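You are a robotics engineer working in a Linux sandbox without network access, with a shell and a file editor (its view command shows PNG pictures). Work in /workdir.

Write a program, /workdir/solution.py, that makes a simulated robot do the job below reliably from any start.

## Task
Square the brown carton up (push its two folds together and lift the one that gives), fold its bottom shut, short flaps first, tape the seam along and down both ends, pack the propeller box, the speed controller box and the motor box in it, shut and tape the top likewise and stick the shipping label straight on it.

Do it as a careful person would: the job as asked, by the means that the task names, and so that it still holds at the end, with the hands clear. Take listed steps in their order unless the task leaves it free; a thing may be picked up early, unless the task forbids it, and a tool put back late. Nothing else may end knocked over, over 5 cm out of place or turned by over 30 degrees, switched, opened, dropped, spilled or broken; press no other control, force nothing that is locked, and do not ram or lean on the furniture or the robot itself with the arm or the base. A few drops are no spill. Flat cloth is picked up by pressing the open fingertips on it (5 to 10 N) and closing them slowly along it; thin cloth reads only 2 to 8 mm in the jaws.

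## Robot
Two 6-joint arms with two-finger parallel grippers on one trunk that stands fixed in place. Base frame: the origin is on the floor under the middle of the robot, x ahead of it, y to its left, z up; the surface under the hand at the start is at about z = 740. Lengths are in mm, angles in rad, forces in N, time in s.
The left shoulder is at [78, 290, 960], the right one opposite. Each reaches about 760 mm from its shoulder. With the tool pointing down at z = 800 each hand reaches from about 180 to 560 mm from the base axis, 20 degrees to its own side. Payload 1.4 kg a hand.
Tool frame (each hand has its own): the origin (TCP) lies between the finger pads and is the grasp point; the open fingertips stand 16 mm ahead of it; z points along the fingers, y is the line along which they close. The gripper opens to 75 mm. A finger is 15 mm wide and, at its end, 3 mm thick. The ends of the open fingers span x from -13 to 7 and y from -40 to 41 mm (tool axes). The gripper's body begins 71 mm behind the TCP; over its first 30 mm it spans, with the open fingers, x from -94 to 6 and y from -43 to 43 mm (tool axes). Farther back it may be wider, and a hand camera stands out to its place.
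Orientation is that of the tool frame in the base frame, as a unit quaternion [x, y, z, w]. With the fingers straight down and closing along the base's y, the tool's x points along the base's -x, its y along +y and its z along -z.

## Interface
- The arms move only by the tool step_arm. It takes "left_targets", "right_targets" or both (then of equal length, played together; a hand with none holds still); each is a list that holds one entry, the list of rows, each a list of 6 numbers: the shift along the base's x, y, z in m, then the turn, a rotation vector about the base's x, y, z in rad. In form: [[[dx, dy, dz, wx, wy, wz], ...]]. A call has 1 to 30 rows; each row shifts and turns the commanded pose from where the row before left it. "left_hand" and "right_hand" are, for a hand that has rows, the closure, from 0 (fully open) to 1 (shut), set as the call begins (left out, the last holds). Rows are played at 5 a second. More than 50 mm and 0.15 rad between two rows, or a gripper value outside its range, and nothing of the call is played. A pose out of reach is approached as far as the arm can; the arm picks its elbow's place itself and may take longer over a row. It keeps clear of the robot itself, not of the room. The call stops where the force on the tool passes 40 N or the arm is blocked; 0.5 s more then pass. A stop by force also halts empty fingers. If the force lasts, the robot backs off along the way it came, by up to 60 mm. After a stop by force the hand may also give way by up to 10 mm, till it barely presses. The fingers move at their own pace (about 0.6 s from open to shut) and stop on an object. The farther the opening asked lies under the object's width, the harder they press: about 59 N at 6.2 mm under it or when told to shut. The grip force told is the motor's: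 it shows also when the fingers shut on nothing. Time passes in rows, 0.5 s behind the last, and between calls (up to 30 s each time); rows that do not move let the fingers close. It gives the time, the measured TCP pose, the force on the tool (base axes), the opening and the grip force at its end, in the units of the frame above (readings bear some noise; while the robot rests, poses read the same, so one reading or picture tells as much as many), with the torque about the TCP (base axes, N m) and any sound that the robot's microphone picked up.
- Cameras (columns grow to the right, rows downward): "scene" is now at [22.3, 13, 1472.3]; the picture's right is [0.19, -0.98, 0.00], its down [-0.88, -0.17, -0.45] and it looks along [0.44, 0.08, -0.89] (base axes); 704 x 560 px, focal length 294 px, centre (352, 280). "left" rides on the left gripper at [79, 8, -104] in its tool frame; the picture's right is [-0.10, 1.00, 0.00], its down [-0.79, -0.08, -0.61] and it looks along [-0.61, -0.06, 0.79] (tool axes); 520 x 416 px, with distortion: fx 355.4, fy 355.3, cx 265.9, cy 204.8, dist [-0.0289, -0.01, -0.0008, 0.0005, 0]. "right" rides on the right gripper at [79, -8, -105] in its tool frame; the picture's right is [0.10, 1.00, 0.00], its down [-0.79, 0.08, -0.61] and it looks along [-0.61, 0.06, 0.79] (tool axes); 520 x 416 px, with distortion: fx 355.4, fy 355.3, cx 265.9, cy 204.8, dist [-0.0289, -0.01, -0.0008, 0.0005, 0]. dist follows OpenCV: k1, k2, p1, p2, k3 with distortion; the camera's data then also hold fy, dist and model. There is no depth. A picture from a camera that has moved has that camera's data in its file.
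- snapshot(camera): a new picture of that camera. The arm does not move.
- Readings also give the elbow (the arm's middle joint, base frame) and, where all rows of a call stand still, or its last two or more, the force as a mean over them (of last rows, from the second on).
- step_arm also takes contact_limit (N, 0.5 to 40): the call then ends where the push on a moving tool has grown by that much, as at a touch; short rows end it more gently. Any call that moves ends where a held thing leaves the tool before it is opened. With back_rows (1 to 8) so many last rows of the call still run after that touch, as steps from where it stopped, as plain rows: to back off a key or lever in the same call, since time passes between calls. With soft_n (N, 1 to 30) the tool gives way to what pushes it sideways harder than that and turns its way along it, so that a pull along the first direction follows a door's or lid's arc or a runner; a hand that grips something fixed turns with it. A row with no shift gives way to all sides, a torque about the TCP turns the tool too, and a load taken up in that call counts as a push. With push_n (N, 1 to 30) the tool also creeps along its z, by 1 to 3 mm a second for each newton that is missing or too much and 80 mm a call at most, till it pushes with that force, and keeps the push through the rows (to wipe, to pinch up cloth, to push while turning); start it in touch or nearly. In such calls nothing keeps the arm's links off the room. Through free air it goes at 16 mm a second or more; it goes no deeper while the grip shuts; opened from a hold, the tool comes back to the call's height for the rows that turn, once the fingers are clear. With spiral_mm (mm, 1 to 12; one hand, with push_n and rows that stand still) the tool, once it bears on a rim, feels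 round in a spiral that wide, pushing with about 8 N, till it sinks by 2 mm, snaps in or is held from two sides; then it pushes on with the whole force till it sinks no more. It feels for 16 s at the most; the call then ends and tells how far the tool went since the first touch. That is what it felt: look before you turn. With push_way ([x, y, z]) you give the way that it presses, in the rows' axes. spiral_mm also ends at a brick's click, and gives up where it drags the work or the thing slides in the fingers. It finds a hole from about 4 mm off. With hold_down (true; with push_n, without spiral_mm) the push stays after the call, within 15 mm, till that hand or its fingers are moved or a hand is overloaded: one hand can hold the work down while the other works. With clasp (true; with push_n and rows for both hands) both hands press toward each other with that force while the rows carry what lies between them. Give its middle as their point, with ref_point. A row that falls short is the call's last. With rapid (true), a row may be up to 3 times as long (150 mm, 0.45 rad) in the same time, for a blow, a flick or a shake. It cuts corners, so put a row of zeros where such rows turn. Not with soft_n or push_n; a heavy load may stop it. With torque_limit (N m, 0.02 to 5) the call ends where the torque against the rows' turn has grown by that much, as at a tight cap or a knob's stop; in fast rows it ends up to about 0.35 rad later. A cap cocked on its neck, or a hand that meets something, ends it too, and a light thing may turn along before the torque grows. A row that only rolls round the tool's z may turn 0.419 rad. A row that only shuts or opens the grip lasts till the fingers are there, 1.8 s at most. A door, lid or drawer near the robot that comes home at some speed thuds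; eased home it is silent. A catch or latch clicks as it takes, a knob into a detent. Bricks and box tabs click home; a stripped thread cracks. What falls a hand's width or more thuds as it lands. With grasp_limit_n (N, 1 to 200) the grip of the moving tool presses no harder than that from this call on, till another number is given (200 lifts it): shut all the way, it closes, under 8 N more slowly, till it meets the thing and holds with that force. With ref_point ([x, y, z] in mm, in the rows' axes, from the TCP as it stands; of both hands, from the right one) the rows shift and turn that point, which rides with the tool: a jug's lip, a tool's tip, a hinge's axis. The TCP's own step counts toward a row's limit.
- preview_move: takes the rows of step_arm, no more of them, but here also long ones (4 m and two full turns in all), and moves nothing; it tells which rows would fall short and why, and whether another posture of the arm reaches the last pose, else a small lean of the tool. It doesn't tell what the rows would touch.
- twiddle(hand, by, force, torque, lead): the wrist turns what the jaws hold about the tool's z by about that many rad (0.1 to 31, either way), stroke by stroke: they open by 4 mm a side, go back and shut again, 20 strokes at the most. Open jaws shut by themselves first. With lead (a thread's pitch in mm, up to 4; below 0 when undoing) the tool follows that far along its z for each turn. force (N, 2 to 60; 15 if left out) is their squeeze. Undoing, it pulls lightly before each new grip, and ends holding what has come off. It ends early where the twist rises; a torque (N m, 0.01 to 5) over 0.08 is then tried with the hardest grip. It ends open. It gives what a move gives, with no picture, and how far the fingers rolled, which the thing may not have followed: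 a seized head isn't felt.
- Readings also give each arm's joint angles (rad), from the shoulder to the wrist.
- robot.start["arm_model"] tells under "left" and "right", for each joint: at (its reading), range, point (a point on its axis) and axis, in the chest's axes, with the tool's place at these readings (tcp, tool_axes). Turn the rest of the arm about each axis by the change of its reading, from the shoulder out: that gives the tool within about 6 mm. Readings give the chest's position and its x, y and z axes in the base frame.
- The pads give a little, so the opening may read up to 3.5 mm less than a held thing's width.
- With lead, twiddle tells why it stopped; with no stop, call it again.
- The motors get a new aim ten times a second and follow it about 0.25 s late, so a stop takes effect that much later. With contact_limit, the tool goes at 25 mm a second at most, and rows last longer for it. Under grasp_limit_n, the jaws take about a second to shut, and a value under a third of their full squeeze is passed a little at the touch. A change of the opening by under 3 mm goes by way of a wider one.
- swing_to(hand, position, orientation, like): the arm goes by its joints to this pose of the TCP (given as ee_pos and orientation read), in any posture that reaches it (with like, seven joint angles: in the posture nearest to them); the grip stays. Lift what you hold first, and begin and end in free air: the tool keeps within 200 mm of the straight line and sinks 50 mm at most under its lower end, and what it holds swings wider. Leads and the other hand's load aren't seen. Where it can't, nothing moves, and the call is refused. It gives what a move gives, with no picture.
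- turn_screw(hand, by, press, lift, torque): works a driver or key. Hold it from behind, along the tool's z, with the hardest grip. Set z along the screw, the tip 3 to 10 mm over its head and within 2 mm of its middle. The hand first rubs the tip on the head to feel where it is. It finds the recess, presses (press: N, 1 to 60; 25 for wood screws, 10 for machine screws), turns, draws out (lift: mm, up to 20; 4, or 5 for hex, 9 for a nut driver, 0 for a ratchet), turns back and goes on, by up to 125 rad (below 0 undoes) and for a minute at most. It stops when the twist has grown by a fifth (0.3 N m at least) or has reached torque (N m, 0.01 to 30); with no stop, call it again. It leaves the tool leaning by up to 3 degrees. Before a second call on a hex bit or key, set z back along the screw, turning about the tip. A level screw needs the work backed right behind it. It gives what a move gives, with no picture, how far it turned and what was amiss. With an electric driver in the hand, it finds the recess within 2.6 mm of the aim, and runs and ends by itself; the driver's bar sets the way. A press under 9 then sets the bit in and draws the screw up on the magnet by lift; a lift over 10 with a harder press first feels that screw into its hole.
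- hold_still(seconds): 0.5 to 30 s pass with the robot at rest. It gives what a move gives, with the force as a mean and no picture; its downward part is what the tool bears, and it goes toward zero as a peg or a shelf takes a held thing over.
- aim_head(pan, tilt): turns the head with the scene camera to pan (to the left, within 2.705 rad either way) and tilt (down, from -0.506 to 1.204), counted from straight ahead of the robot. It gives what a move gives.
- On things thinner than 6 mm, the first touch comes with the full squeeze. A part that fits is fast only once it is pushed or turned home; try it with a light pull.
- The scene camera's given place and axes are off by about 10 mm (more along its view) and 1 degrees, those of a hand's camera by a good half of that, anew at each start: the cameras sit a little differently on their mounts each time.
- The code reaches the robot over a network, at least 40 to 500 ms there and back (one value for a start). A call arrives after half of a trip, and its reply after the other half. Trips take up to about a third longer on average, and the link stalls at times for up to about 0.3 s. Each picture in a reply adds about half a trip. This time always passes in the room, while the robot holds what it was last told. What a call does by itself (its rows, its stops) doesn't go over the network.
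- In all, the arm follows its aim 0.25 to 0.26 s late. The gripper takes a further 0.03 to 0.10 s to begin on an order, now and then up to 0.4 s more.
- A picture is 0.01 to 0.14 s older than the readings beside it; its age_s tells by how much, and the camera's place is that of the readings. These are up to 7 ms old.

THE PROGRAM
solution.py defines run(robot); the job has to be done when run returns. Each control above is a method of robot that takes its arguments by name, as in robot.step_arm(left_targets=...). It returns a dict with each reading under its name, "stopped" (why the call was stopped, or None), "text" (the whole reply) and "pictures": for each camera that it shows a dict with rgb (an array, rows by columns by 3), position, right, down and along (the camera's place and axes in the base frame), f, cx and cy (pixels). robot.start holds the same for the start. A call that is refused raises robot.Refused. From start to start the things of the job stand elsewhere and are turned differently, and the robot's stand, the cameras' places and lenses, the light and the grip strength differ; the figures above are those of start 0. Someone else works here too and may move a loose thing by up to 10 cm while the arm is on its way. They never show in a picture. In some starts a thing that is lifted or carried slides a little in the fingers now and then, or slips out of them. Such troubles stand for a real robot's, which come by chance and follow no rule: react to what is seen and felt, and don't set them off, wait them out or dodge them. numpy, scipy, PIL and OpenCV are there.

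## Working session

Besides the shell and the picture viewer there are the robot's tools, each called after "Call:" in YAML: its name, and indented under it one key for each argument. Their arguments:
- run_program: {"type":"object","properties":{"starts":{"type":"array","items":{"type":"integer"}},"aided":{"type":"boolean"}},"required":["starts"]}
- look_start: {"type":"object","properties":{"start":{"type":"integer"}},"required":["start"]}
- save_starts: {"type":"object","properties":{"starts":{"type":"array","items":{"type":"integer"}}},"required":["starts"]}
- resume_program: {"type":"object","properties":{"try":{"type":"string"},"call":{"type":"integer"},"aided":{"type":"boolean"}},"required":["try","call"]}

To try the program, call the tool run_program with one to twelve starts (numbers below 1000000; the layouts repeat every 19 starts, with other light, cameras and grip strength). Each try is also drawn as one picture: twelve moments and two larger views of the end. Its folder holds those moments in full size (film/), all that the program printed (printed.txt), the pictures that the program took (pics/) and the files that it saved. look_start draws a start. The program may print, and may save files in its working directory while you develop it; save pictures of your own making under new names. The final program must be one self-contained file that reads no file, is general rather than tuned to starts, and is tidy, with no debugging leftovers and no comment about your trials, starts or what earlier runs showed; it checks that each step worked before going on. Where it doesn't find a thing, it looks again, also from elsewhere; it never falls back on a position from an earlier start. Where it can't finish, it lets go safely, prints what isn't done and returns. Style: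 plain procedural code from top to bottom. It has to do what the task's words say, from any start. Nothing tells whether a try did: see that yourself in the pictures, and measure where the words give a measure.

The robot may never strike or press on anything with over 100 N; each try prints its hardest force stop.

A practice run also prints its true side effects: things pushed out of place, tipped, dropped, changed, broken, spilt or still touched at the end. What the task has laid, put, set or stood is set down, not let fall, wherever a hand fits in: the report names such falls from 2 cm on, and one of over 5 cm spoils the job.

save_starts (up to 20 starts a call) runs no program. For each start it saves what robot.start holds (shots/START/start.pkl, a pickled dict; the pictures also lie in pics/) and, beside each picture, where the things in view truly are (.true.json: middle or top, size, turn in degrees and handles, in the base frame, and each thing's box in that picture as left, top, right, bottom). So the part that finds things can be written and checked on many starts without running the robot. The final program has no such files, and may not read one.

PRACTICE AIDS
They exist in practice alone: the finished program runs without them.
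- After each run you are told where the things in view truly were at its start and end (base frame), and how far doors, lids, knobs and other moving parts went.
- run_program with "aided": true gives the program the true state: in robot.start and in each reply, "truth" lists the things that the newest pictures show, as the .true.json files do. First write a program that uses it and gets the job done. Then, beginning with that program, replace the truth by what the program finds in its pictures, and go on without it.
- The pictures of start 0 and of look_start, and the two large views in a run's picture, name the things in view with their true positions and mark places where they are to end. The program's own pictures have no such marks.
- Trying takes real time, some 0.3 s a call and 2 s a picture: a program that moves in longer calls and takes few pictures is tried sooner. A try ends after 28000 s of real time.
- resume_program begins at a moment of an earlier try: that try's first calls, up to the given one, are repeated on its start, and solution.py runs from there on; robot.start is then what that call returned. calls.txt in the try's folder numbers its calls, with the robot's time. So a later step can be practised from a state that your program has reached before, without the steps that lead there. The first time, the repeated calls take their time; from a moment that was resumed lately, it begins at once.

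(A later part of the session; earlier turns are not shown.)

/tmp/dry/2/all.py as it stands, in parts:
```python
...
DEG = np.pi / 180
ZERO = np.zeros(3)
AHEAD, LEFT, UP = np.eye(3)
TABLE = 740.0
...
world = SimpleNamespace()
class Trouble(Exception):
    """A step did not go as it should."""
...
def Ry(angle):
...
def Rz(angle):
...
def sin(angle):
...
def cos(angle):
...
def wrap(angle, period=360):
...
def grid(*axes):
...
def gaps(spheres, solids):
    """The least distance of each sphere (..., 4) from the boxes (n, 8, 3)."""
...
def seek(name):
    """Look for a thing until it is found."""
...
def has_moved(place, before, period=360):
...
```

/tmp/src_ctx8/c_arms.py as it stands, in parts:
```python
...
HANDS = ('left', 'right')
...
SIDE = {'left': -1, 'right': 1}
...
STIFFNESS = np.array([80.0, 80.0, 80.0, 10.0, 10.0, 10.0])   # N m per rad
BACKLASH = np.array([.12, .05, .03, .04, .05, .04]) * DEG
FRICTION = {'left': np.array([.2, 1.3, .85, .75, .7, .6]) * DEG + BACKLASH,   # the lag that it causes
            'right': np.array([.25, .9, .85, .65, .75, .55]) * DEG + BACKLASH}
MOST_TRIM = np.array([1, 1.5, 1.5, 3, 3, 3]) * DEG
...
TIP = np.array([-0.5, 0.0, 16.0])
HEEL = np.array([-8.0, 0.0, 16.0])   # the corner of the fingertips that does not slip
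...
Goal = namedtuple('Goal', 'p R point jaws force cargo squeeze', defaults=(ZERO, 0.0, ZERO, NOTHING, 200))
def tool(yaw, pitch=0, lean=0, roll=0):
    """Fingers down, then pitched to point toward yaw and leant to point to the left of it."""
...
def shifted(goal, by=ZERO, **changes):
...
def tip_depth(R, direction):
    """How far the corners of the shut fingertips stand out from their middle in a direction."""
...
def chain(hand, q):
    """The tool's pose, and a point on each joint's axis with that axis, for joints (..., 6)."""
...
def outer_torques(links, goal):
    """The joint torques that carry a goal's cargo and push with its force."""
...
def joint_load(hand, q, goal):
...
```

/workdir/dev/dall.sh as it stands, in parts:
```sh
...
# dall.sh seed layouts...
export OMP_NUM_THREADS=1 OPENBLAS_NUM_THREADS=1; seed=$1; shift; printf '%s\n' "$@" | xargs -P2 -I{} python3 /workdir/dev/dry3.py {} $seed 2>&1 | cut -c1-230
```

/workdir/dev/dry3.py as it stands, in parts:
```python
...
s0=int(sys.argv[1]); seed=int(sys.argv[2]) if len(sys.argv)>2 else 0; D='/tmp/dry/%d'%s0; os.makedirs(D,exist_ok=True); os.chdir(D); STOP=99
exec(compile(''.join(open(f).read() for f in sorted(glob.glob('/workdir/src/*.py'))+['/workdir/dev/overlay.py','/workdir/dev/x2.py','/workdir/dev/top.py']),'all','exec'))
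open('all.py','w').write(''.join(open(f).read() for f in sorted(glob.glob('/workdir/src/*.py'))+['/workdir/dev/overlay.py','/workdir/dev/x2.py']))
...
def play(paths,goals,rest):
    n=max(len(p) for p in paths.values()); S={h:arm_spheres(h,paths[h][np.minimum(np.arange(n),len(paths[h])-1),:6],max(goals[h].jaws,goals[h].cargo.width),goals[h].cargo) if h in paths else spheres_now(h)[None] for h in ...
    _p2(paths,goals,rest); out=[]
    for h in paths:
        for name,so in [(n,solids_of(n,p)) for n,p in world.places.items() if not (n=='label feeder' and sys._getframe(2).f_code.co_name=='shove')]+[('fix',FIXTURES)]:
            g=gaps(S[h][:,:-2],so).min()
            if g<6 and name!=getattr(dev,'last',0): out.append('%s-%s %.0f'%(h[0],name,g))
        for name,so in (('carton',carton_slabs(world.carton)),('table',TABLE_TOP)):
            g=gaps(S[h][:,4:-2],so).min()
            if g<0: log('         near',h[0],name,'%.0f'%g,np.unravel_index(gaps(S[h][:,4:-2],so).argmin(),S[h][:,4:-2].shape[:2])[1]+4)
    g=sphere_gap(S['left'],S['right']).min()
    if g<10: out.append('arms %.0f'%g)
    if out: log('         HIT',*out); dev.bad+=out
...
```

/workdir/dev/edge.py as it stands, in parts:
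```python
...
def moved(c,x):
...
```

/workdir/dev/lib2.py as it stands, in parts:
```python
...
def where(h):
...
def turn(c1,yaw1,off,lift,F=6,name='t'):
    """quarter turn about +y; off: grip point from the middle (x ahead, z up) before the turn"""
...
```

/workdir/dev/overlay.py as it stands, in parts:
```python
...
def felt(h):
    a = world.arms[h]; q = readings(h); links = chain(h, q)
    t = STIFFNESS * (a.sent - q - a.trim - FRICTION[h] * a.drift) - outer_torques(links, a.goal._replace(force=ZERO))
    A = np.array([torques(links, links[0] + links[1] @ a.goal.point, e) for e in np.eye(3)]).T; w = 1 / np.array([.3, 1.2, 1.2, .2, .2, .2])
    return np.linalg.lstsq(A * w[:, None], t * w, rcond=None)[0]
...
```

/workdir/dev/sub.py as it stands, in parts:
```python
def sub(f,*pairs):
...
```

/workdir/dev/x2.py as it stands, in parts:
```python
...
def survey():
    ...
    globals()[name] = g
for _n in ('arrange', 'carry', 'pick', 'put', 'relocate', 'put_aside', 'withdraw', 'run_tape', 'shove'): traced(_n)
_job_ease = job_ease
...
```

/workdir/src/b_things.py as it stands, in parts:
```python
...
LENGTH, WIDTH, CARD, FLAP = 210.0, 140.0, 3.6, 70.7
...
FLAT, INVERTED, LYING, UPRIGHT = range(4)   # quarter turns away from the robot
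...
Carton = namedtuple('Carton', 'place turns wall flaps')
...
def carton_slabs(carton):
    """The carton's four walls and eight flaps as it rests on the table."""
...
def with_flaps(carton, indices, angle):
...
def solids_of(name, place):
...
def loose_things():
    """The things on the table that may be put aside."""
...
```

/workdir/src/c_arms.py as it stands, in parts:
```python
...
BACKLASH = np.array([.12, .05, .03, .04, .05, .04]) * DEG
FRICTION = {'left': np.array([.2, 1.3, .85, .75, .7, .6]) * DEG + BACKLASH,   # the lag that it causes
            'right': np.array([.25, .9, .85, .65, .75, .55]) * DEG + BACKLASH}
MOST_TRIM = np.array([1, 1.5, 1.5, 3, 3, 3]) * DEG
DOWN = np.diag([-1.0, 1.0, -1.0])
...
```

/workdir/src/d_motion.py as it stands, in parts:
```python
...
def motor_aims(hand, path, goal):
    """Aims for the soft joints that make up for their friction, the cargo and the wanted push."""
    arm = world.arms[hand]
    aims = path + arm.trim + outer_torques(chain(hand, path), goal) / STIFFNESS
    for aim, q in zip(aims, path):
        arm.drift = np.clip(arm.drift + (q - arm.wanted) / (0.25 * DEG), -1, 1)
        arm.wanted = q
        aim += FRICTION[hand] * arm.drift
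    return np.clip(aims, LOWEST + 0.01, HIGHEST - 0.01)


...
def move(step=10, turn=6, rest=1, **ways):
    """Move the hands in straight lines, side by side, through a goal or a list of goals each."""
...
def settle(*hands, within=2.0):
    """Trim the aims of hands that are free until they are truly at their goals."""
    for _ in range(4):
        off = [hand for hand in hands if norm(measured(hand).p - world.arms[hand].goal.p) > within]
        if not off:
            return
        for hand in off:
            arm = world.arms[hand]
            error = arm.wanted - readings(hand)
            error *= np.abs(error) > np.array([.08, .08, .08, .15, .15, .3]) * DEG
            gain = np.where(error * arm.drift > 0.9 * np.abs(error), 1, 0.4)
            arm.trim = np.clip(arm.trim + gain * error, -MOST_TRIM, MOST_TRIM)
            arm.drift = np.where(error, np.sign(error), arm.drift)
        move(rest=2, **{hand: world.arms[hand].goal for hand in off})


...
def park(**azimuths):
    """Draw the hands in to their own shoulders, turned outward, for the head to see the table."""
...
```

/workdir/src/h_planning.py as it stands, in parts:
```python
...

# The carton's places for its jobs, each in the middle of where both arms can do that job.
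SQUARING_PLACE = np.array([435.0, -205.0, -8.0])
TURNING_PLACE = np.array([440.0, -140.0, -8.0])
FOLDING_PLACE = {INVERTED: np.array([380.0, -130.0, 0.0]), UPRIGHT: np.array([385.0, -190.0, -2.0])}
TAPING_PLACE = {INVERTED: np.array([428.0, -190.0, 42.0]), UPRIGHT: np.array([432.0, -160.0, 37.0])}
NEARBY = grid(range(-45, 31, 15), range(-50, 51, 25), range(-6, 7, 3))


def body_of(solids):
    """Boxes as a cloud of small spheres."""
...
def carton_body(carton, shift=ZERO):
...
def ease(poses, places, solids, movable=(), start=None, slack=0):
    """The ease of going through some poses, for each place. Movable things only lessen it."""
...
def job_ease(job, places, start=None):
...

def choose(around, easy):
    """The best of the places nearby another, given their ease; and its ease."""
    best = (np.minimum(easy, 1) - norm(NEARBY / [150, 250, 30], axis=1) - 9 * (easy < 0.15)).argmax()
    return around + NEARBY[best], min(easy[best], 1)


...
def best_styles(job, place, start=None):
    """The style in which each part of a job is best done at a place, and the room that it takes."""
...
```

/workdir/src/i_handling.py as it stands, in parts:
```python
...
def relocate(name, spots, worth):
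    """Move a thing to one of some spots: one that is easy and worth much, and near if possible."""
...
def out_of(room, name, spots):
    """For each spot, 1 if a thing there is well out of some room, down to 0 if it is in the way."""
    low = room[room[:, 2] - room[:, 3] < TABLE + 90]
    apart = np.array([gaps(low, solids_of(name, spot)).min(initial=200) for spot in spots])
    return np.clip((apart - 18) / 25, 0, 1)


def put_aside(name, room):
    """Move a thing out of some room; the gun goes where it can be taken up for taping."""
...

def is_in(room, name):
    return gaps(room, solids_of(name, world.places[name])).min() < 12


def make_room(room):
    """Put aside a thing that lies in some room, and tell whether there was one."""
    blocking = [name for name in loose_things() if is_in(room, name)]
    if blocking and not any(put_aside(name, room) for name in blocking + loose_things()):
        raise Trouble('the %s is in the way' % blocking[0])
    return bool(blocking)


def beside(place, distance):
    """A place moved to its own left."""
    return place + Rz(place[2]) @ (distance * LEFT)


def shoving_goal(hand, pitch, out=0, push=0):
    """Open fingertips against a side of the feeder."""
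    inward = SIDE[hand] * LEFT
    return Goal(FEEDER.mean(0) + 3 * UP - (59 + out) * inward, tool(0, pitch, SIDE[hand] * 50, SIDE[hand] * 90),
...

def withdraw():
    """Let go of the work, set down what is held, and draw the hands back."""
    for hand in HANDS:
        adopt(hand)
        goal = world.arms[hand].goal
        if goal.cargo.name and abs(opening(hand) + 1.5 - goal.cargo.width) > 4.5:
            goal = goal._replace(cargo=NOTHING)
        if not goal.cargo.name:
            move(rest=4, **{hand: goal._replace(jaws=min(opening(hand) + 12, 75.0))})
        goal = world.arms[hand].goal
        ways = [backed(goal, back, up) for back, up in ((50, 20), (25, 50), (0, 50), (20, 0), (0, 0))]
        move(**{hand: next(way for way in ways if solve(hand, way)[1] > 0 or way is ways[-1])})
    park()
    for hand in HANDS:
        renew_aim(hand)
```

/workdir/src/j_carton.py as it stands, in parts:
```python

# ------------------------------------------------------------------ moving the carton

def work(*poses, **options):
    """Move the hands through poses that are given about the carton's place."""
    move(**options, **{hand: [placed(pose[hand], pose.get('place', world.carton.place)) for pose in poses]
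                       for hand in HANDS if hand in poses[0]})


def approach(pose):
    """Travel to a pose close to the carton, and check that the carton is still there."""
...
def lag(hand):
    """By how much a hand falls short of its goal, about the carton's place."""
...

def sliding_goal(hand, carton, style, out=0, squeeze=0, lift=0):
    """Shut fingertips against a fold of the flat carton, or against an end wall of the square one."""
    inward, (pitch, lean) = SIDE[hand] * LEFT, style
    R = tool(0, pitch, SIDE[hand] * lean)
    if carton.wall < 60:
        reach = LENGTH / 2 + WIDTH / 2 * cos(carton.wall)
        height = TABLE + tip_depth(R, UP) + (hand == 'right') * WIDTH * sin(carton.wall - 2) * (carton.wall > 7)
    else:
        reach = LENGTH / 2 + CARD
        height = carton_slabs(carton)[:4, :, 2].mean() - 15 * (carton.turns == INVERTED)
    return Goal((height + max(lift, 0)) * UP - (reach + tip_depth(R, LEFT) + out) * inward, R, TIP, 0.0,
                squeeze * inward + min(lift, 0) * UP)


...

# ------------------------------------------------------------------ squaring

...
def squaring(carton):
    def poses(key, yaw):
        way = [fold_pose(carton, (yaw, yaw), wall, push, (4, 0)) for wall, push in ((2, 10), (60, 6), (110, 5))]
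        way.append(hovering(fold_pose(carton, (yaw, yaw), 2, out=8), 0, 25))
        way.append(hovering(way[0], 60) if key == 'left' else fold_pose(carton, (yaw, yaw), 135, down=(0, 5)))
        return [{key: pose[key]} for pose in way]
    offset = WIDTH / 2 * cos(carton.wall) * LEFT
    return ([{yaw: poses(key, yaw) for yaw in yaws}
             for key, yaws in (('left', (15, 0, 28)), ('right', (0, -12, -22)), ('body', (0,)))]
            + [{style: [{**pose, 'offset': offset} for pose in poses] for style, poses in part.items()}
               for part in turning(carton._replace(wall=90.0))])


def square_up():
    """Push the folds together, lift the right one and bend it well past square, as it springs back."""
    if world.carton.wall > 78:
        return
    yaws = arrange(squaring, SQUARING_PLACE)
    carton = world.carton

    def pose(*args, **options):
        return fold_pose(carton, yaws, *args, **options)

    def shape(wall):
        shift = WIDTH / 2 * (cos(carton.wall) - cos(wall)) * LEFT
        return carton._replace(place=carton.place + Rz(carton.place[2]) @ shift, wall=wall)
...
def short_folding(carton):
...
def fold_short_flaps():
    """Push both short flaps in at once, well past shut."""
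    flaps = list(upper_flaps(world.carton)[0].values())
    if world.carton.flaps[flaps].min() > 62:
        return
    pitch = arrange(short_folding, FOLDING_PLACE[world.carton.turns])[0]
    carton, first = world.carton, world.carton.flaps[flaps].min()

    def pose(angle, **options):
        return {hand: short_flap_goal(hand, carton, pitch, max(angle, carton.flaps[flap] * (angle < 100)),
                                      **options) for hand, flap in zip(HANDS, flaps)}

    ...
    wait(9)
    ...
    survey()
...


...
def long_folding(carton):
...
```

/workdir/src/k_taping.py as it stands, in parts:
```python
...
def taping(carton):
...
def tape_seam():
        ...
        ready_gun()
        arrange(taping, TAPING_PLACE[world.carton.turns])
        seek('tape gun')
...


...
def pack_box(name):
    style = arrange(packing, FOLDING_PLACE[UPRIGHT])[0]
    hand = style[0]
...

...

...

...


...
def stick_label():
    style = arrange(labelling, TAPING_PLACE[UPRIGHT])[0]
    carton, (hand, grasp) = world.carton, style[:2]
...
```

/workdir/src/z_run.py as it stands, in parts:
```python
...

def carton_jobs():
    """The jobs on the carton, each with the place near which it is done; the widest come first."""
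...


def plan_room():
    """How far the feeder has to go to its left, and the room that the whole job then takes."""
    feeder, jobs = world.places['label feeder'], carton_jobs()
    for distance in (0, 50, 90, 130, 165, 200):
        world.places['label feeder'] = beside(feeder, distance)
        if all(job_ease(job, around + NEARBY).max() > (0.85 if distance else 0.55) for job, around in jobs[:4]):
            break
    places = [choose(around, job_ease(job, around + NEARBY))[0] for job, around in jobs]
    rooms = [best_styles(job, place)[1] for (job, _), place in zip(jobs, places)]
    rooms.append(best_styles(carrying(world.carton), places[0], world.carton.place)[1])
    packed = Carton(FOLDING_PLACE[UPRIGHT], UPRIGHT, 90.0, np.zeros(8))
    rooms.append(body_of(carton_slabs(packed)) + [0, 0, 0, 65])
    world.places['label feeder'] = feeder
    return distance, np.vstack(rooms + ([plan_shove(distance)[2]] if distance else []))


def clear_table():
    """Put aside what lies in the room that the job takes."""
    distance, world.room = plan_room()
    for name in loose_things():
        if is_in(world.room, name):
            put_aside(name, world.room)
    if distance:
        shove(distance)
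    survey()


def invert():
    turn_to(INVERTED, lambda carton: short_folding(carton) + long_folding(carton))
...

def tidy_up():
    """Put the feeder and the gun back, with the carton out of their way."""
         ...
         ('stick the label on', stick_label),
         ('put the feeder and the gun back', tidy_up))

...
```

```bash
cd /workdir; cp -r src /tmp/src_ctx11; cat dev/sub.py; cat > /tmp/ed1.py <<'EOF'
exec(open('dev/sub.py').read())
sub('src/c_arms.py',
"""FRICTION = {'left': np.array([.2, 1.3, .85, .75, .7, .6]) * DEG + BACKLASH,   # the lag that it causes
            'right': np.array([.25, .9, .85, .65, .75, .55]) * DEG + BACKLASH}
""",
"""FRICTION = np.array([.28, .2, .35, .66, .73, .56]) * DEG + BACKLASH   # the lag that it causes
LOAD_FRICTION = np.array([0, .12, .09, 0, 0, 0]) * DEG   # more of that lag for each N m
""")
sub('src/d_motion.py',
"""    aims = path + arm.trim + outer_torques(chain(hand, path), goal) / STIFFNESS
    for aim, q in zip(aims, path):
""",
"""    aims = path + arm.trim + outer_torques(chain(hand, path), goal) / STIFFNESS
    for aim, q, load in zip(aims, path, joint_load(hand, path, goal)):
""",
"        aim += FRICTION[hand] * arm.drift\n",
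"        aim += (FRICTION + LOAD_FRICTION * np.abs(load)) * arm.drift\n",
"""            gain = np.where(error * arm.drift > 0.9 * np.abs(error), 1, 0.4)
            arm.trim = np.clip(arm.trim + gain * error, -MOST_TRIM, MOST_TRIM)
            arm.drift = np.where(error, np.sign(error), arm.drift)
""",
"""            onward = error * arm.drift >= 0.75 * np.abs(error)
            arm.trim = np.clip(arm.trim + np.where(onward, 1, 0.7) * error, -MOST_TRIM, MOST_TRIM)
            arm.drift = np.where(onward, arm.drift, 0.8 * np.sign(error))
""")
sub('dev/overlay.py', "a.trim - FRICTION[h] * a.drift)", "a.trim - (FRICTION + LOAD_FRICTION * np.abs(joint_load(h, q, a.goal))) * a.drift)")
sub('src/h_planning.py',
"""# The carton's places for its jobs, each in the middle of where both arms can do that job.
SQUARING_PLACE = np.array([435.0, -205.0, -8.0])
TURNING_PLACE = np.array([440.0, -140.0, -8.0])
FOLDING_PLACE = {INVERTED: np.array([380.0, -130.0, 0.0]), UPRIGHT: np.array([385.0, -190.0, -2.0])}
TAPING_PLACE = {INVERTED: np.array([428.0, -190.0, 42.0]), UPRIGHT: np.array([432.0, -160.0, 37.0])}
NEARBY = grid(range(-45, 31, 15), range(-50, 51, 25), range(-6, 7, 3))
""",
"""# The places of the carton at which the arms may be able to do each of its jobs.
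SQUARING_PLACES = grid(range(350, 471, 15), range(-295, -154, 20), range(-20, 5, 6))
TURNING_PLACES = grid(range(375, 481, 15), range(-255, -79, 25), range(-26, -1, 6))
FOLDING_PLACES = grid(range(335, 426, 15), range(-250, -89, 20), range(-10, 7, 4))
TAPING_PLACES = grid(range(395, 471, 15), range(-250, -89, 20), range(32, 53, 4))
""",
"""def choose(around, easy):
    \"\"\"The best of the places nearby another, given their ease; and its ease.\"\"\"
    best = (np.minimum(easy, 1) - norm(NEARBY / [150, 250, 30], axis=1) - 9 * (easy < 0.15)).argmax()
    return around + NEARBY[best], min(easy[best], 1)
""",
"""def choose(places, easy):
    \"\"\"The place that is easiest along with those round it, as the carton may land off; and its ease.\"\"\"
    nearness = np.exp(-(((places[:, None] - places) / [22, 28, 7]) ** 2).sum(-1))
    easy = np.clip(easy, 0, 1)
    best = (easy + 2 * nearness @ easy / nearness.sum(1).max()).argmax()
    return places[best], easy[best]
""")

s=open('src/i_handling.py').read()
a=s.index('def make_room(room):'); b=s.index('def withdraw():')
s=s[:a]+'''def make_room(room):
    """Put aside a thing that lies in some room, or one that hems it in; tell whether one was moved."""
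    blocking = [name for name in loose_things() if apart(room, name) < 12]
    if any(put_aside(name, room) for name in blocking):
        return True
    for name in blocking:
        if apart(room, name) < 0:
            around = body_of(solids_of(name, world.places[name])) + [0, 0, 0, 60]
            if any(put_aside(other, np.vstack([room, around])) for other in loose_things()
                   if other != name and apart(around, other) < 12):
                return True
            raise Trouble('the %s is in the way' % name)
    return False


'''+s[b:]
s=s.replace('''def is_in(room, name):
    return gaps(room, solids_of(name, world.places[name])).min() < 12
''','''def apart(room, name):
    return gaps(room, solids_of(name, world.places[name])).min()
''').replace("""    apart = np.array([gaps(low, solids_of(name, spot)).min(initial=200) for spot in spots])
    return np.clip((apart - 18) / 25, 0, 1)""","""    distances = np.array([gaps(low, solids_of(name, spot)).min(initial=200) for spot in spots])
    return np.clip((distances - 18) / 25, 0, 1)""")
open('src/i_handling.py','w').write(s)

s=open('src/j_carton.py').read()
a=s.index('def sliding_goal('); b=s.index('# ------------------------------------------------------------------ squaring')
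s=s[:a]+'''def is_lifted(carton, turn):
    """The carton is lifted to turn it, and as an open tube, which sliding would skew."""
    return turn or (carton.wall >= 60 and carton.flaps[:4].max() < 60)


def rolling_shift(carton, tilt):
    """How far behind its place a tilted carton has to be to roll down into that place."""
    slabs, landing = carton_slabs(carton._replace(place=ZERO)), max(tilt, TILT_IN_AIR)
    shift = (slabs[:4, :, 2].mean() - TABLE) * (sin(landing) - 1) - slabs[..., 0].max() * cos(landing)
    return shift * min(tilt / TILT_IN_AIR, 1) * AHEAD


def sliding_goal(hand, carton, style, out):
    """Shut fingertips against a fold of the flat carton, or against an end wall of the square one."""
    R = tool(0, style[0], SIDE[hand] * style[1])
    if carton.wall < 60:
        reach = LENGTH / 2 + WIDTH / 2 * cos(carton.wall)
        height = TABLE + tip_depth(R, UP) + (hand == 'right') * WIDTH * sin(carton.wall - 2) * (carton.wall > 7)
    else:
        reach = LENGTH / 2 + CARD
        height = carton_slabs(carton)[:4, :, 2].mean() + (15 if carton.turns == UPRIGHT else 0)
    return Goal(height * UP - (reach + tip_depth(R, LEFT) + out) * SIDE[hand] * LEFT, R, TIP)


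def lifting_goal(hand, carton, pitch, out, tilt):
    """Open fingertips against an end wall of the tilted carton."""
    walls = carton_slabs(carton._replace(place=ZERO, turns=carton.turns + tilt / 90))[:4]
    p = walls.mean((0, 1)) + Ry(tilt) @ GRIP_OFFSET[carton.turns] + rolling_shift(carton, tilt)
    R = tool(0, pitch - min(tilt, TILT_IN_AIR), SIDE[hand] * 50, SIDE[hand] * 90)
    return Goal(p - (LENGTH / 2 + CARD + out) * SIDE[hand] * LEFT, R, HEEL, 52.0)


def clasp_goal(hand, carton, style, tilt=0, out=0, up=0, squeeze=0, down=0):
    goal = lifting_goal(hand, carton, style, out, tilt) if np.isscalar(style) else sliding_goal(hand, carton, style, out)
    return shifted(goal, up * UP, force=squeeze * SIDE[hand] * LEFT - down * UP)


def standing_off(carton):
    return {'out': 12, 'up': 40} if carton.wall < 60 else {'out': 26, 'up': 15}


def carrying(carton, turn=0):
    """The job of taking the carton between both hands to a place, maybe with a quarter turn."""
    lift = LIFT * is_lifted(carton, turn)
    if lift:
        styles = (46, 52, 40, 58, 34, 64, 28, 70, 22, 78) if turn else (30, 15, 45, 0, 60)
    elif carton.wall >= 60:
        styles = [(pitch, lean) for lean in (35, 50) for pitch in (15, 30, 45, 0)]
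    else:   # fingertips that point the way they go dig into the table
        styles = [(pitch, lean) for pitch in ((0, 12) if carton.place[0] < 420 else (0, 12, 25, 40))
                  for lean in (0, 15, -15)]
    stages = [(0, 0, 0), (1, turn * LAST_TILT, 0)] + [(share, turn * share * TILT_IN_AIR, lift)
                                                      for share in (1, 0.5, 0)[:2 + bool(lift)]]

    def poses(hand, style):
        return ([{hand: clasp_goal(hand, carton, style, tilt, up=up, squeeze=4), 'share': share}
                 for share, tilt, up in stages]
                + [{hand: clasp_goal(hand, carton, style, tilt, **standing_off(carton)), 'share': share}
                   for share, tilt, up in stages[:2]])
    body = [{'body': carton_body(carton._replace(turns=carton.turns + tilt / 90),
                                 rolling_shift(carton, tilt) + up * UP), 'share': share}
            for share, tilt, up in [(1, 90 * turn, 0), (1, turn * TILT_IN_AIR, 0)] + stages[3:]]
    return [{style: poses(hand, style) for style in styles} for hand in HANDS] + [{None: body}]


def turning(carton):
    return carrying(carton, 1)


def plan_carry(job, places, turn=0):
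    """The carton as it will stand at the best of some places for a job, and the ease of that place."""
    carton = world.carton
    after = carton._replace(turns=(carton.turns + turn) % 4)
    easy = job_ease(job(after), places)
    if (easy > 0).any():
        easy[easy > 0] = np.minimum(easy[easy > 0], job_ease(carrying(carton, turn), places[easy > 0], carton.place) + 0.1)
    place, easy = choose(places, easy)
    return after._replace(place=place), easy


def clear_way(job, places, turn):
    """Choose where to take the carton and clear the way; gives it as it will stand, and the styles."""
    for _ in range(6):
        carton = world.carton
        after, easy = plan_carry(job, places, turn)
        if easy < 0.15:
            after, easy = plan_carry(carrying, TURNING_PLACES if turn else (places + carton.place) / 2, turn)
        if easy < 0.15:
            break
        styles, room = best_styles(carrying(carton, turn), after.place, carton.place)
        if not make_room(np.vstack([room, best_styles(job(after), after.place)[1]])):
            return after, styles
        survey()
    raise Trouble('there is no place for the carton')


def catch_up():
    """Aim beyond by as much as the drag of the carton has held the hands back."""
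    R, sideways = Rz(world.carton.place[2]), (lag('left') + lag('right'))[1] / 2
    short = {hand: R @ [lag(hand)[0], sideways, 0] for hand in HANDS}
    if 5 < max(norm(by) for by in short.values()) < 45:
        move(step=5, rest=2, **{hand: shifted(world.arms[hand].goal, short[hand]) for hand in HANDS})


def carry(job, places, turn=0):
    """Take the carton, with a quarter turn or none, to a place that is cleared for a job."""
    after, styles = clear_way(job, places, turn)
    carton, tilt = world.carton, turn * LAST_TILT

    def pose(share, *args, **options):
        both = {hand: clasp_goal(hand, carton, style, *args, **options) for hand, style in zip(HANDS, styles)}
        return {**both, 'place': carton.place + share * (after.place - carton.place)}

    # The fingertips bear lightly on the table beside the flat carton, lest they ride over it.
    lift, bearing = LIFT * is_lifted(carton, turn), 1.0 * (carton.wall < 7)
    squeeze = 5 if lift else 3 if carton.wall < 60 else 4.5
    approach(pose(0, **standing_off(carton)))
    work(pose(0, out=10, up=6 * bearing), rest=2)
    settle(*HANDS, within=3)
    if bearing:
        work(pose(0, out=10, down=bearing), step=3, rest=2)
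    work(pose(0, squeeze=1, down=bearing), step=4, rest=2)
    work(pose(0, squeeze=squeeze, down=bearing), rest=2)
    if abs(lag('left')[1] - lag('right')[1]) > 20:
        raise Trouble('the hands do not hold the carton')
    world.maybe = [after]
    held = {'up': lift, 'squeeze': squeeze, 'down': -0.5 if lift else bearing}
    work(*[pose(share, turn * share * TILT_IN_AIR, **held) for share in np.linspace(0, 1, 10)],
         step=10, turn=3.5, rest=2)
    world.carton, world.maybe = after, [carton]
    if lift:
        work(pose(1, turn * TILT_IN_AIR, squeeze=squeeze), step=5, rest=2)
    else:
        catch_up()
    if turn:
        work(*[pose(1, angle, squeeze=3, down=1) for angle in np.linspace(TILT_IN_AIR, tilt, 4)], step=5, rest=2)
    work(pose(1, tilt), pose(1, tilt, out=10, up=6 * bearing), step=5)
    work(pose(1, tilt, **standing_off(carton)))
    world.maybe = []
    park()
    world.maybe = [carton]
    survey()


def stands_well(job, places, moves):
    """Whether the carton is well enough placed for a job; less is asked after each move."""
    easy = job_ease(job(world.carton), world.carton.place[None])[0]
    return easy > 0.8 or easy > max(0.1, plan_carry(job, places)[1] - 0.25 - 0.2 * moves)


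def arrange(job, places):
    """Bring the carton to where a job can be done and clear the way; gives the styles to do it in."""
    moves = 0
    for _ in range(8):
        if stands_well(job, places, moves):
            styles, room = best_styles(job(world.carton), world.carton.place)
            if not make_room(room):
                return styles
            survey()
        elif moves < 4:
            carry(job, places)
            moves += 1
    raise Trouble('there is no place for the carton')


def turn_to(turns, job):
    """Roll the carton away from the robot by quarter turns, to end at a place for a job."""
    for _ in range(6):
        if world.carton.turns == turns:
            return
        aim = (job, FOLDING_PLACES) if (world.carton.turns + 1) % 4 == turns else (turning, TURNING_PLACES)
        if plan_carry(*aim, 1)[1] < 0.5:
            arrange(turning, TURNING_PLACES)
        carry(*aim, 1)
    raise Trouble('the carton does not stand as it should')


'''+s[b:]
s=s.replace('''moving the carton

def work(''','''moving the carton

# For a quarter turn the hands tilt the carton in the air, set its edge down and let it roll on.
LIFT, TILT_IN_AIR, LAST_TILT = 22, 60, 80
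GRIP_OFFSET = {FLAT: (-12, 0, 18), INVERTED: (-25, 0, 10), LYING: (-22, 0, 18), UPRIGHT: (0, 0, 20)}


def work(''')
s=s.replace("FOLDING_PLACE[world.carton.turns]","FOLDING_PLACES").replace("SQUARING_PLACE)","SQUARING_PLACES)")
s=s.replace("for part in turning(carton._replace(wall=90.0))])","for part in carrying(carton._replace(wall=90.0))])")
s=s.replace("(('left', (15, 0, 28)),","(('left', (15, 0, 28, 42)),")
open('src/j_carton.py','w').write(s)
s=open('src/k_taping.py').read()
s=s.replace("TAPING_PLACE[world.carton.turns]","TAPING_PLACES").replace("TAPING_PLACE[UPRIGHT]","TAPING_PLACES").replace("FOLDING_PLACE[UPRIGHT]","FOLDING_PLACES")
open('src/k_taping.py','w').write(s)

s=open('src/z_run.py').read()
a=s.index('def carton_jobs():'); b=s.index('def invert():')
s=s[:a]+'''def plan_room():
    """The room that all the jobs on the carton take, each at its best place."""
    tubes = [Carton(ZERO, turns, 90.0, np.repeat([90.0 * (turns > INVERTED), 0], 4)) for turns in range(4)]
    jobs = [(squaring(world.carton), SQUARING_PLACES)] + [(turning(tube), TURNING_PLACES) for tube in tubes[:3]]
    for tube in tubes[INVERTED], tubes[UPRIGHT]:
        sliding = carrying(with_flaps(tube, range(4), 90))
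        jobs += [(taping(tube) + sliding, TAPING_PLACES),
                 (short_folding(tube) + long_folding(tube) + sliding, FOLDING_PLACES)]
    places = [choose(places, job_ease(job, places))[0] for job, places in jobs]
    rooms = [best_styles(job, place)[1] for (job, _), place in zip(jobs, places)]
    rooms.append(best_styles(carrying(world.carton), places[0], world.carton.place)[1])
    rooms.append(body_of(carton_slabs(tubes[UPRIGHT]._replace(place=places[-1]))) + [0, 0, 0, 65])
    return np.vstack(rooms)


def clear_table():
    """Put aside what lies in the room that the job takes."""
    world.room = plan_room()
    for name in loose_things():
        if apart(world.room, name) < 12:
            put_aside(name, world.room)
    survey()


'''+s[b:]
a=s.index('def tidy_up():'); b=s.index('STEPS = ')
s=s[:a]+'''def put_gun_back():
    """Lay the gun where it was found, with the carton out of its way."""
    home = world.homes['tape gun']
    if gaps(body_of(carton_slabs(world.carton)), solids_of('tape gun', home)).min() < 25:
        carry(carrying, TURNING_PLACES + 40 * LEFT)
    seek('tape gun')
    if has_moved(world.places['tape gun'], home):
        relocate('tape gun', home[None], np.ones(1))
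        seek('tape gun')
    off = world.places['tape gun'] - home
    if norm(off[:2]) > 30 or abs(wrap(off[2])) > 18:
        raise Trouble('the tape gun is not back in its place')


'''+s[b:]
s=s.replace("('put the feeder and the gun back', tidy_up)","('put the tape gun back', put_gun_back)")
open('src/z_run.py','w').write(s)
sub('dev/x2.py', ", 'run_tape', 'shove')", ", 'run_tape')")
sub('dev/dry3.py', " if not (n=='label feeder' and sys._getframe(2).f_code.co_name=='shove')]", "]")
EOF
python3 /tmp/ed1.py && dev/dall.sh 0 7 6
```

```text
def sub(f,*pairs):
    f='/workdir/'+f; s=open(f).read()
    for a,b in zip(pairs[::2],pairs[1::2]):
        assert s.count(a)==1,(f,a,s.count(a)); s=s.replace(a,b)
    open(f,'w').write(s)
7 FAIL square the carton up: Trouble('there is no place for the carton') cpu 78 sim 186 calls 70 views 12 carries 4 picks 3 []
6 FAIL pack the boxes: Trouble('the motor box is out of reach') cpu 92 sim 715 calls 228 views 33 carries 8 picks 6 ['r-fix -8', 'r-fix 3']
```

```bash
cd /workdir; grep -v '^ *[0-9]* *[0-9]* [a-z_]* [lr] \[' /tmp/dry/7/out.txt | cut -c1-170 | head -70; echo; grep -v '^ *[0-9]* *[0-9]* [a-z_]* [lr] \[' /tmp/dry/6/out.txt | cut -c1-150 | grep -v near | head -130
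```

```text
STEP 1 make room
      ease max -0.20 at [ 440. -275.  -20.], n>0.7: 0 of 360
      ease max 0.75 at [ 375. -180.  -20.], n>0.7: 1 of 320
      ease max 1.23 at [ 405. -230.  -26.], n>0.7: 20 of 320
      ease max 0.43 at [ 390. -180.  -14.], n>0.7: 0 of 320
      ease max 0.82 at [ 410. -210.   36.], n>0.7: 16 of 324
      ease max 1.25 at [ 335. -210.  -10.], n>0.7: 61 of 315
      ease max 0.82 at [ 410. -190.   32.], n>0.7: 13 of 324
      ease max 0.98 at [ 335. -230.  -10.], n>0.7: 30 of 315
   0  >> put_aside propeller box
   0  >> relocate propeller box
   1  >> pick propeller box left
   5  >> put propeller box left [255.  90. -60.]
         near l table -0 22
      << relocate True
      << put_aside True
  11  >> put_aside motor box
  11  >> relocate motor box
  12  >> pick motor box left
         near l table -0 22
  16  >> put motor box left [255. 230.  30.]
      << relocate True
      << put_aside True
  23    SEEN T0 [ 364.9 -300.    -0. ] wall 2 flaps [0 0 0 0 0 0 0 0] q 0
STEP 2 square the carton up
  23  >> arrange squaring
      ease max -1.67 at [ 364.9 -300.    -0. ], n>0.7: 0 of 1
      ease max -0.20 at [ 440. -275.  -20.], n>0.7: 0 of 360
  23  >> carry squaring
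      ease max -0.20 at [ 440. -275.  -20.], n>0.7: 0 of 360
      ease max 1.25 at [ 357.5 -297.5   -1. ], n>0.7: 80 of 360
      ease max 1.12 at [ 357.5 -297.5   -1. ], n>0.7: 78 of 252
  23  >> put_aside tape gun
  23  >> relocate tape gun
  23  >> pick tape gun right
         near r table -1 22
  27  >> put tape gun right [ 500. -620.   20.]
         near r table -1 22
      << relocate True
      << put_aside True
  34    SEEN T0 [ 364.9 -300.    -0. ] wall 2 flaps [0 0 0 0 0 0 0 0] q 0
      ease max -0.20 at [ 440. -275.  -20.], n>0.7: 0 of 360
      ease max 1.25 at [ 357.5 -297.5   -1. ], n>0.7: 80 of 360
      ease max 1.12 at [ 357.5 -297.5   -1. ], n>0.7: 78 of 252
  43    SEEN T0 [ 372.5 -277.5   -4. ] wall 2 flaps [0 0 0 0 0 0 0 0] q 0
      ease max -0.44 at [ 372.5 -277.5   -4. ], n>0.7: 0 of 1
      ease max -0.20 at [ 440. -275.  -20.], n>0.7: 0 of 360
  43  >> carry squaring
      ease max -0.20 at [ 440. -275.  -20.], n>0.7: 0 of 360
      ease max 1.25 at [ 361.2 -286.3   -6. ], n>0.7: 47 of 360
      ease max 0.99 at [ 361.2 -286.3   -6. ], n>0.7: 46 of 180
  52    SEEN T0 [ 368.7 -276.3   -3. ] wall 2 flaps [0 0 0 0 0 0 0 0] q 0
      ease max -0.48 at [ 368.7 -276.3   -3. ], n>0.7: 0 of 1
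      ease max -0.20 at [ 440. -275.  -20.], n>0.7: 0 of 360
  52  >> carry squaring
      ease max -0.20 at [ 440. -275.  -20.], n>0.7: 0 of 360
      ease max 1.25 at [ 359.4 -285.6   -5.5], n>0.7: 54 of 360
      ease max 1.07 at [ 359.4 -285.6   -5.5], n>0.7: 52 of 196
  61    SEEN T0 [ 366.9 -275.6   -5.5] wall 2 flaps [0 0 0 0 0 0 0 0] q 0
      ease max -0.49 at [ 366.9 -275.6   -5.5], n>0.7: 0 of 1
      ease max -0.20 at [ 440. -275.  -20.], n>0.7: 0 of 360
  61  >> carry squaring
      ease max -0.20 at [ 440. -275.  -20.], n>0.7: 0 of 360
      ease max 1.25 at [ 358.4 -285.3   -6.8], n>0.7: 48 of 360
      ease max 1.00 at [ 358.4 -285.3   -6.8], n>0.7: 47 of 184
  70    SEEN T0 [ 365.9 -275.3   -3.8] wall 2 flaps [0 0 0 0 0 0 0 0] q 0
      ease max -0.37 at [ 365.9 -275.3   -3.8], n>0.7: 0 of 1
      ease max -0.20 at [ 440. -275.  -20.], n>0.7: 0 of 360
      ease max -0.37 at [ 365.9 -275.3   -3.8], n>0.7: 0 of 1
      ease max -0.20 at [ 440. -275.  -20.], n>0.7: 0 of 360

STEP 1 make room
      ease max 0.90 at [ 380. -295.  -20.], n>0.7: 1 of 360
      ease max 1.09 at [ 405. -230.  -26.], n>0.7: 2 of 320
      ease max 1.25 at [ 390. -155.  -14.], n>0.7: 31 of 320
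      ease max 0.98 at [ 450. -230.  -20.], n>0.7: 5 of 320
      ease max 0.82 at [ 410. -210.   36.], n>0.7: 19 of 324
      ease max 1.25 at [ 335. -210.  -10.], n>0.7: 140 of 315
      ease max 0.82 at [ 425. -150.   36.], n>0.7: 13 of 324
      ease max 1.02 at [ 335. -230.  -10.], n>0.7: 11 of 315
   0  >> put_aside tape gun
   0  >> relocate tape gun
   1  >> pick tape gun right
   5  >> put tape gun right [ 450. -670.   20.]
      << relocate True
      << put_aside True
  12    SEEN T0 [ 366.8 -179.6   39.9] wall 2 flaps [0 0 0 0 0 0 0 0] q 0
STEP 2 square the carton up
  12  >> arrange squaring
      ease max -3.69 at [ 366.8 -179.6   39.9], n>0.7: 0 of 1
      ease max 0.90 at [ 380. -295.  -20.], n>0.7: 1 of 360
      ease max -0.01 at [ 350. -295.  -20.], n>0.7: 0 of 8
  12  >> carry squaring
      ease max 0.90 at [ 380. -295.  -20.], n>0.7: 1 of 360
      ease max -0.01 at [ 350. -295.  -20.], n>0.7: 0 of 8
      ease max 1.25 at [ 358.4 -237.3    9.9], n>0.7: 180 of 360
      ease max 0.67 at [ 358.4 -227.3    9.9], n>0.7: 0 of 307
  21    SEEN T0 [ 365.9 -227.3   12.9] wall 2 flaps [0 0 0 0 0 0 0 0] q 0
      ease max -1.48 at [ 365.9 -227.3   12.9], n>0.7: 0 of 1
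      ease max 0.90 at [ 380. -295.  -20.], n>0.7: 1 of 360
      ease max 0.58 at [ 350. -295.  -20.], n>0.7: 0 of 8
  21  >> carry squaring
      ease max 0.90 at [ 380. -295.  -20.], n>0.7: 1 of 360
      ease max 0.58 at [ 350. -295.  -20.], n>0.7: 0 of 8
  30    SEEN T0 [ 365. -295.  -20.] wall 2 flaps [0 0 0 0 0 0 0 0] q 0
      ease max 0.64 at [ 365. -295.  -20.], n>0.7: 0 of 1
      ease max 0.90 at [ 380. -295.  -20.], n>0.7: 1 of 360
      ease max 0.56 at [ 350. -295.  -20.], n>0.7: 0 of 8
      << arrange [15, 0, 0, 15, 0, None]
  51    SEEN T0 [ 388.1 -231.6  -20. ] wall 88 flaps [0 0 0 0 0 0 0 0] q 0
STEP 3 stand it on its head
      ease max 1.25 at [ 335. -210.  -10.], n>0.7: 140 of 315
      ease max -0.00 at [ 410. -110.   -2.], n>0.7: 0 of 228
  51  >> arrange turning
      ease max -0.03 at [ 388.1 -231.6  -20. ], n>0.7: 0 of 1
      ease max 1.09 at [ 405. -230.  -26.], n>0.7: 2 of 320
      ease max 0.72 at [ 375. -230.  -26.], n>0.7: 5 of 76
  51  >> carry turning
      ease max 1.09 at [ 405. -230.  -26.], n>0.7: 2 of 320
      ease max 0.72 at [ 375. -230.  -26.], n>0.7: 5 of 76
  60    SEEN T0 [ 390. -230.  -26.] wall 88 flaps [0 0 0 0 0 0 0 0] q 0
      ease max 0.83 at [ 390. -230.  -26.], n>0.7: 1 of 1
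      << arrange [70, 40, None]
  60  >> carry <lambda> 1
      ease max 1.25 at [ 335. -210.  -10.], n>0.7: 140 of 315
      ease max 0.97 at [ 350. -110.  -10.], n>0.7: 19 of 228
  71    SEEN T1 [ 350. -130.   -6.] wall 88 flaps [0 0 0 0 0 0 0 0] q 0
STEP 4 fold the short bottom flaps
  71  >> arrange short_folding
      ease max 1.25 at [ 350. -130.   -6.], n>0.7: 1 of 1
      << arrange [4]
  79    SEEN T1 [ 350. -130.   -6.] wall 88 flaps [ 0 86  0 86  0  0  0  0] q 0
STEP 5 fold the long bottom flaps
  79  >> arrange <lambda>
      ease max 1.01 at [ 350. -130.   -6.], n>0.7: 1 of 1
      << arrange [('left', 62, 90), ('left', 74, 90), None]
  89    SEEN T1 [ 350. -130.   -6.] wall 88 flaps [36 86  0 86  0  0  0  0] q 0
  89  >> arrange <lambda>
      ease max 1.25 at [ 350. -130.   -6.], n>0.7: 1 of 1
      << arrange [('left', 74, 90), None]
  99    SEEN T1 [ 350. -130.   -6.] wall 88 flaps [36 86 36 86  0  0  0  0] q 0
STEP 6 tape the bottom
  99  >> arrange taping
      ease max -10.62 at [ 350. -130.   -6.], n>0.7: 0 of 1
      ease max 0.82 at [ 395. -230.   48.], n>0.7: 61 of 324
      ease max 1.25 at [ 395. -190.   32.], n>0.7: 41 of 149
  99  >> carry taping
      ease max 0.82 at [ 395. -230.   48.], n>0.7: 61 of 324
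      ease max 1.25 at [ 395. -190.   32.], n>0.7: 41 of 149
 107    SEEN T1 [ 410. -170.   40.] wall 88 flaps [36 86 36 86  0  0  0  0] q 0
      ease max 0.82 at [ 410. -170.   40.], n>0.7: 1 of 1
      << arrange [None]
 107  >> pick tape gun right
 111  >> run_tape
 140  >> put tape gun right [ 450. -670.   20.]
 149    SEEN T1 [ 410. -170.   40.] wall 88 flaps [90 86 90 86  0  0  0  0] q 0
STEP 7 turn it upright
      ease max 0.98 at [ 450. -230.  -20.], n>0.7: 5 of 320
      ease max -2.36 at [ 375. -230.  -26.], n>0.7: 0 of 98
 149  >> arrange turning
      ease max -2.36 at [ 410. -170.   40.], n>0.7: 0 of 1
      ease max 1.25 at [ 390. -155.  -14.], n>0.7: 98 of 320
      ease max 1.25 at [ 375. -130.   -8.], n>0.7: 83 of 171
 149  >> carry turning
      ease max 1.25 at [ 390. -155.  -14.], n>0.7: 98 of 320
      ease max 1.25 at [ 375. -130.   -8.], n>0.7: 83 of 171
 158    SEEN T1 [ 435. -155.  -14.] wall 88 flaps [90 86 90 86  0  0  0  0] q 0
      ease max 1.25 at [ 435. -155.  -14.], n>0.7: 1 of 1
      << arrange [52, 46, None]
 158  >> carry turning 1
      ease max 0.98 at [ 450. -230.  -20.], n>0.7: 5 of 320
      ease max 1.25 at [ 390. -180.  -14.], n>0.7: 67 of 98
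 169    SEEN T2 [ 435. -230.  -20.] wall 88 flaps [90 86 90 86  0  0  0  0] q 0
      ease max 1.25 at [ 335. -210.   -6.], n>0.7: 113 of 315
      ease max 0.72 at [ 335. -110.   -2.], n>0.7: 2 of 229
 169  >> carry <lambda> 1
      ease max 1.25 at [ 335. -210.   -6.], n>0.7: 113 of 315
      ease max 0.72 at [ 335. -110.   -2.], n>0.7: 2 of 229
 180    SEEN T3 [ 335. -130.    6.] wall 88 flaps [90 86 90 86  0  0  0  0] q 0
STEP 8 pack the boxes
 180  >> arrange packing
      ease max 1.25 at [ 335. -130.    6.], n>0.7: 1 of 1
      << arrange [('right', 1, 1), None]
 180  >> relocate propeller box
 180  >> pick propeller box right
         HIT r-fix -8
         HIT r-fix 3
 184  >> put propeller box right [ 500. -155.  -90.]
      << relocate True
 192  >> pick propeller box right
 205    SEEN T3 [ 335. -130.    6.] wall 88 flaps [90 86 90 86  0  0  0  0] q 0
 205  >> arrange packing
      ease max 1.25 at [ 335. -130.    6.], n>0.7: 1 of 1
      << arrange [('right', 1, 1), None]
 205  >> relocate speed controller box
 205  >> pick speed controller box left
 209  >> put speed controller box left [500. -50. -90.]
      << relocate True
 216  >> pick speed controller box right
 228    SEEN T3 [ 335. -130.    6.] wall 88 flaps [90 86 90 86  0  0  0  0] q 0
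 228  >> arrange packing
```

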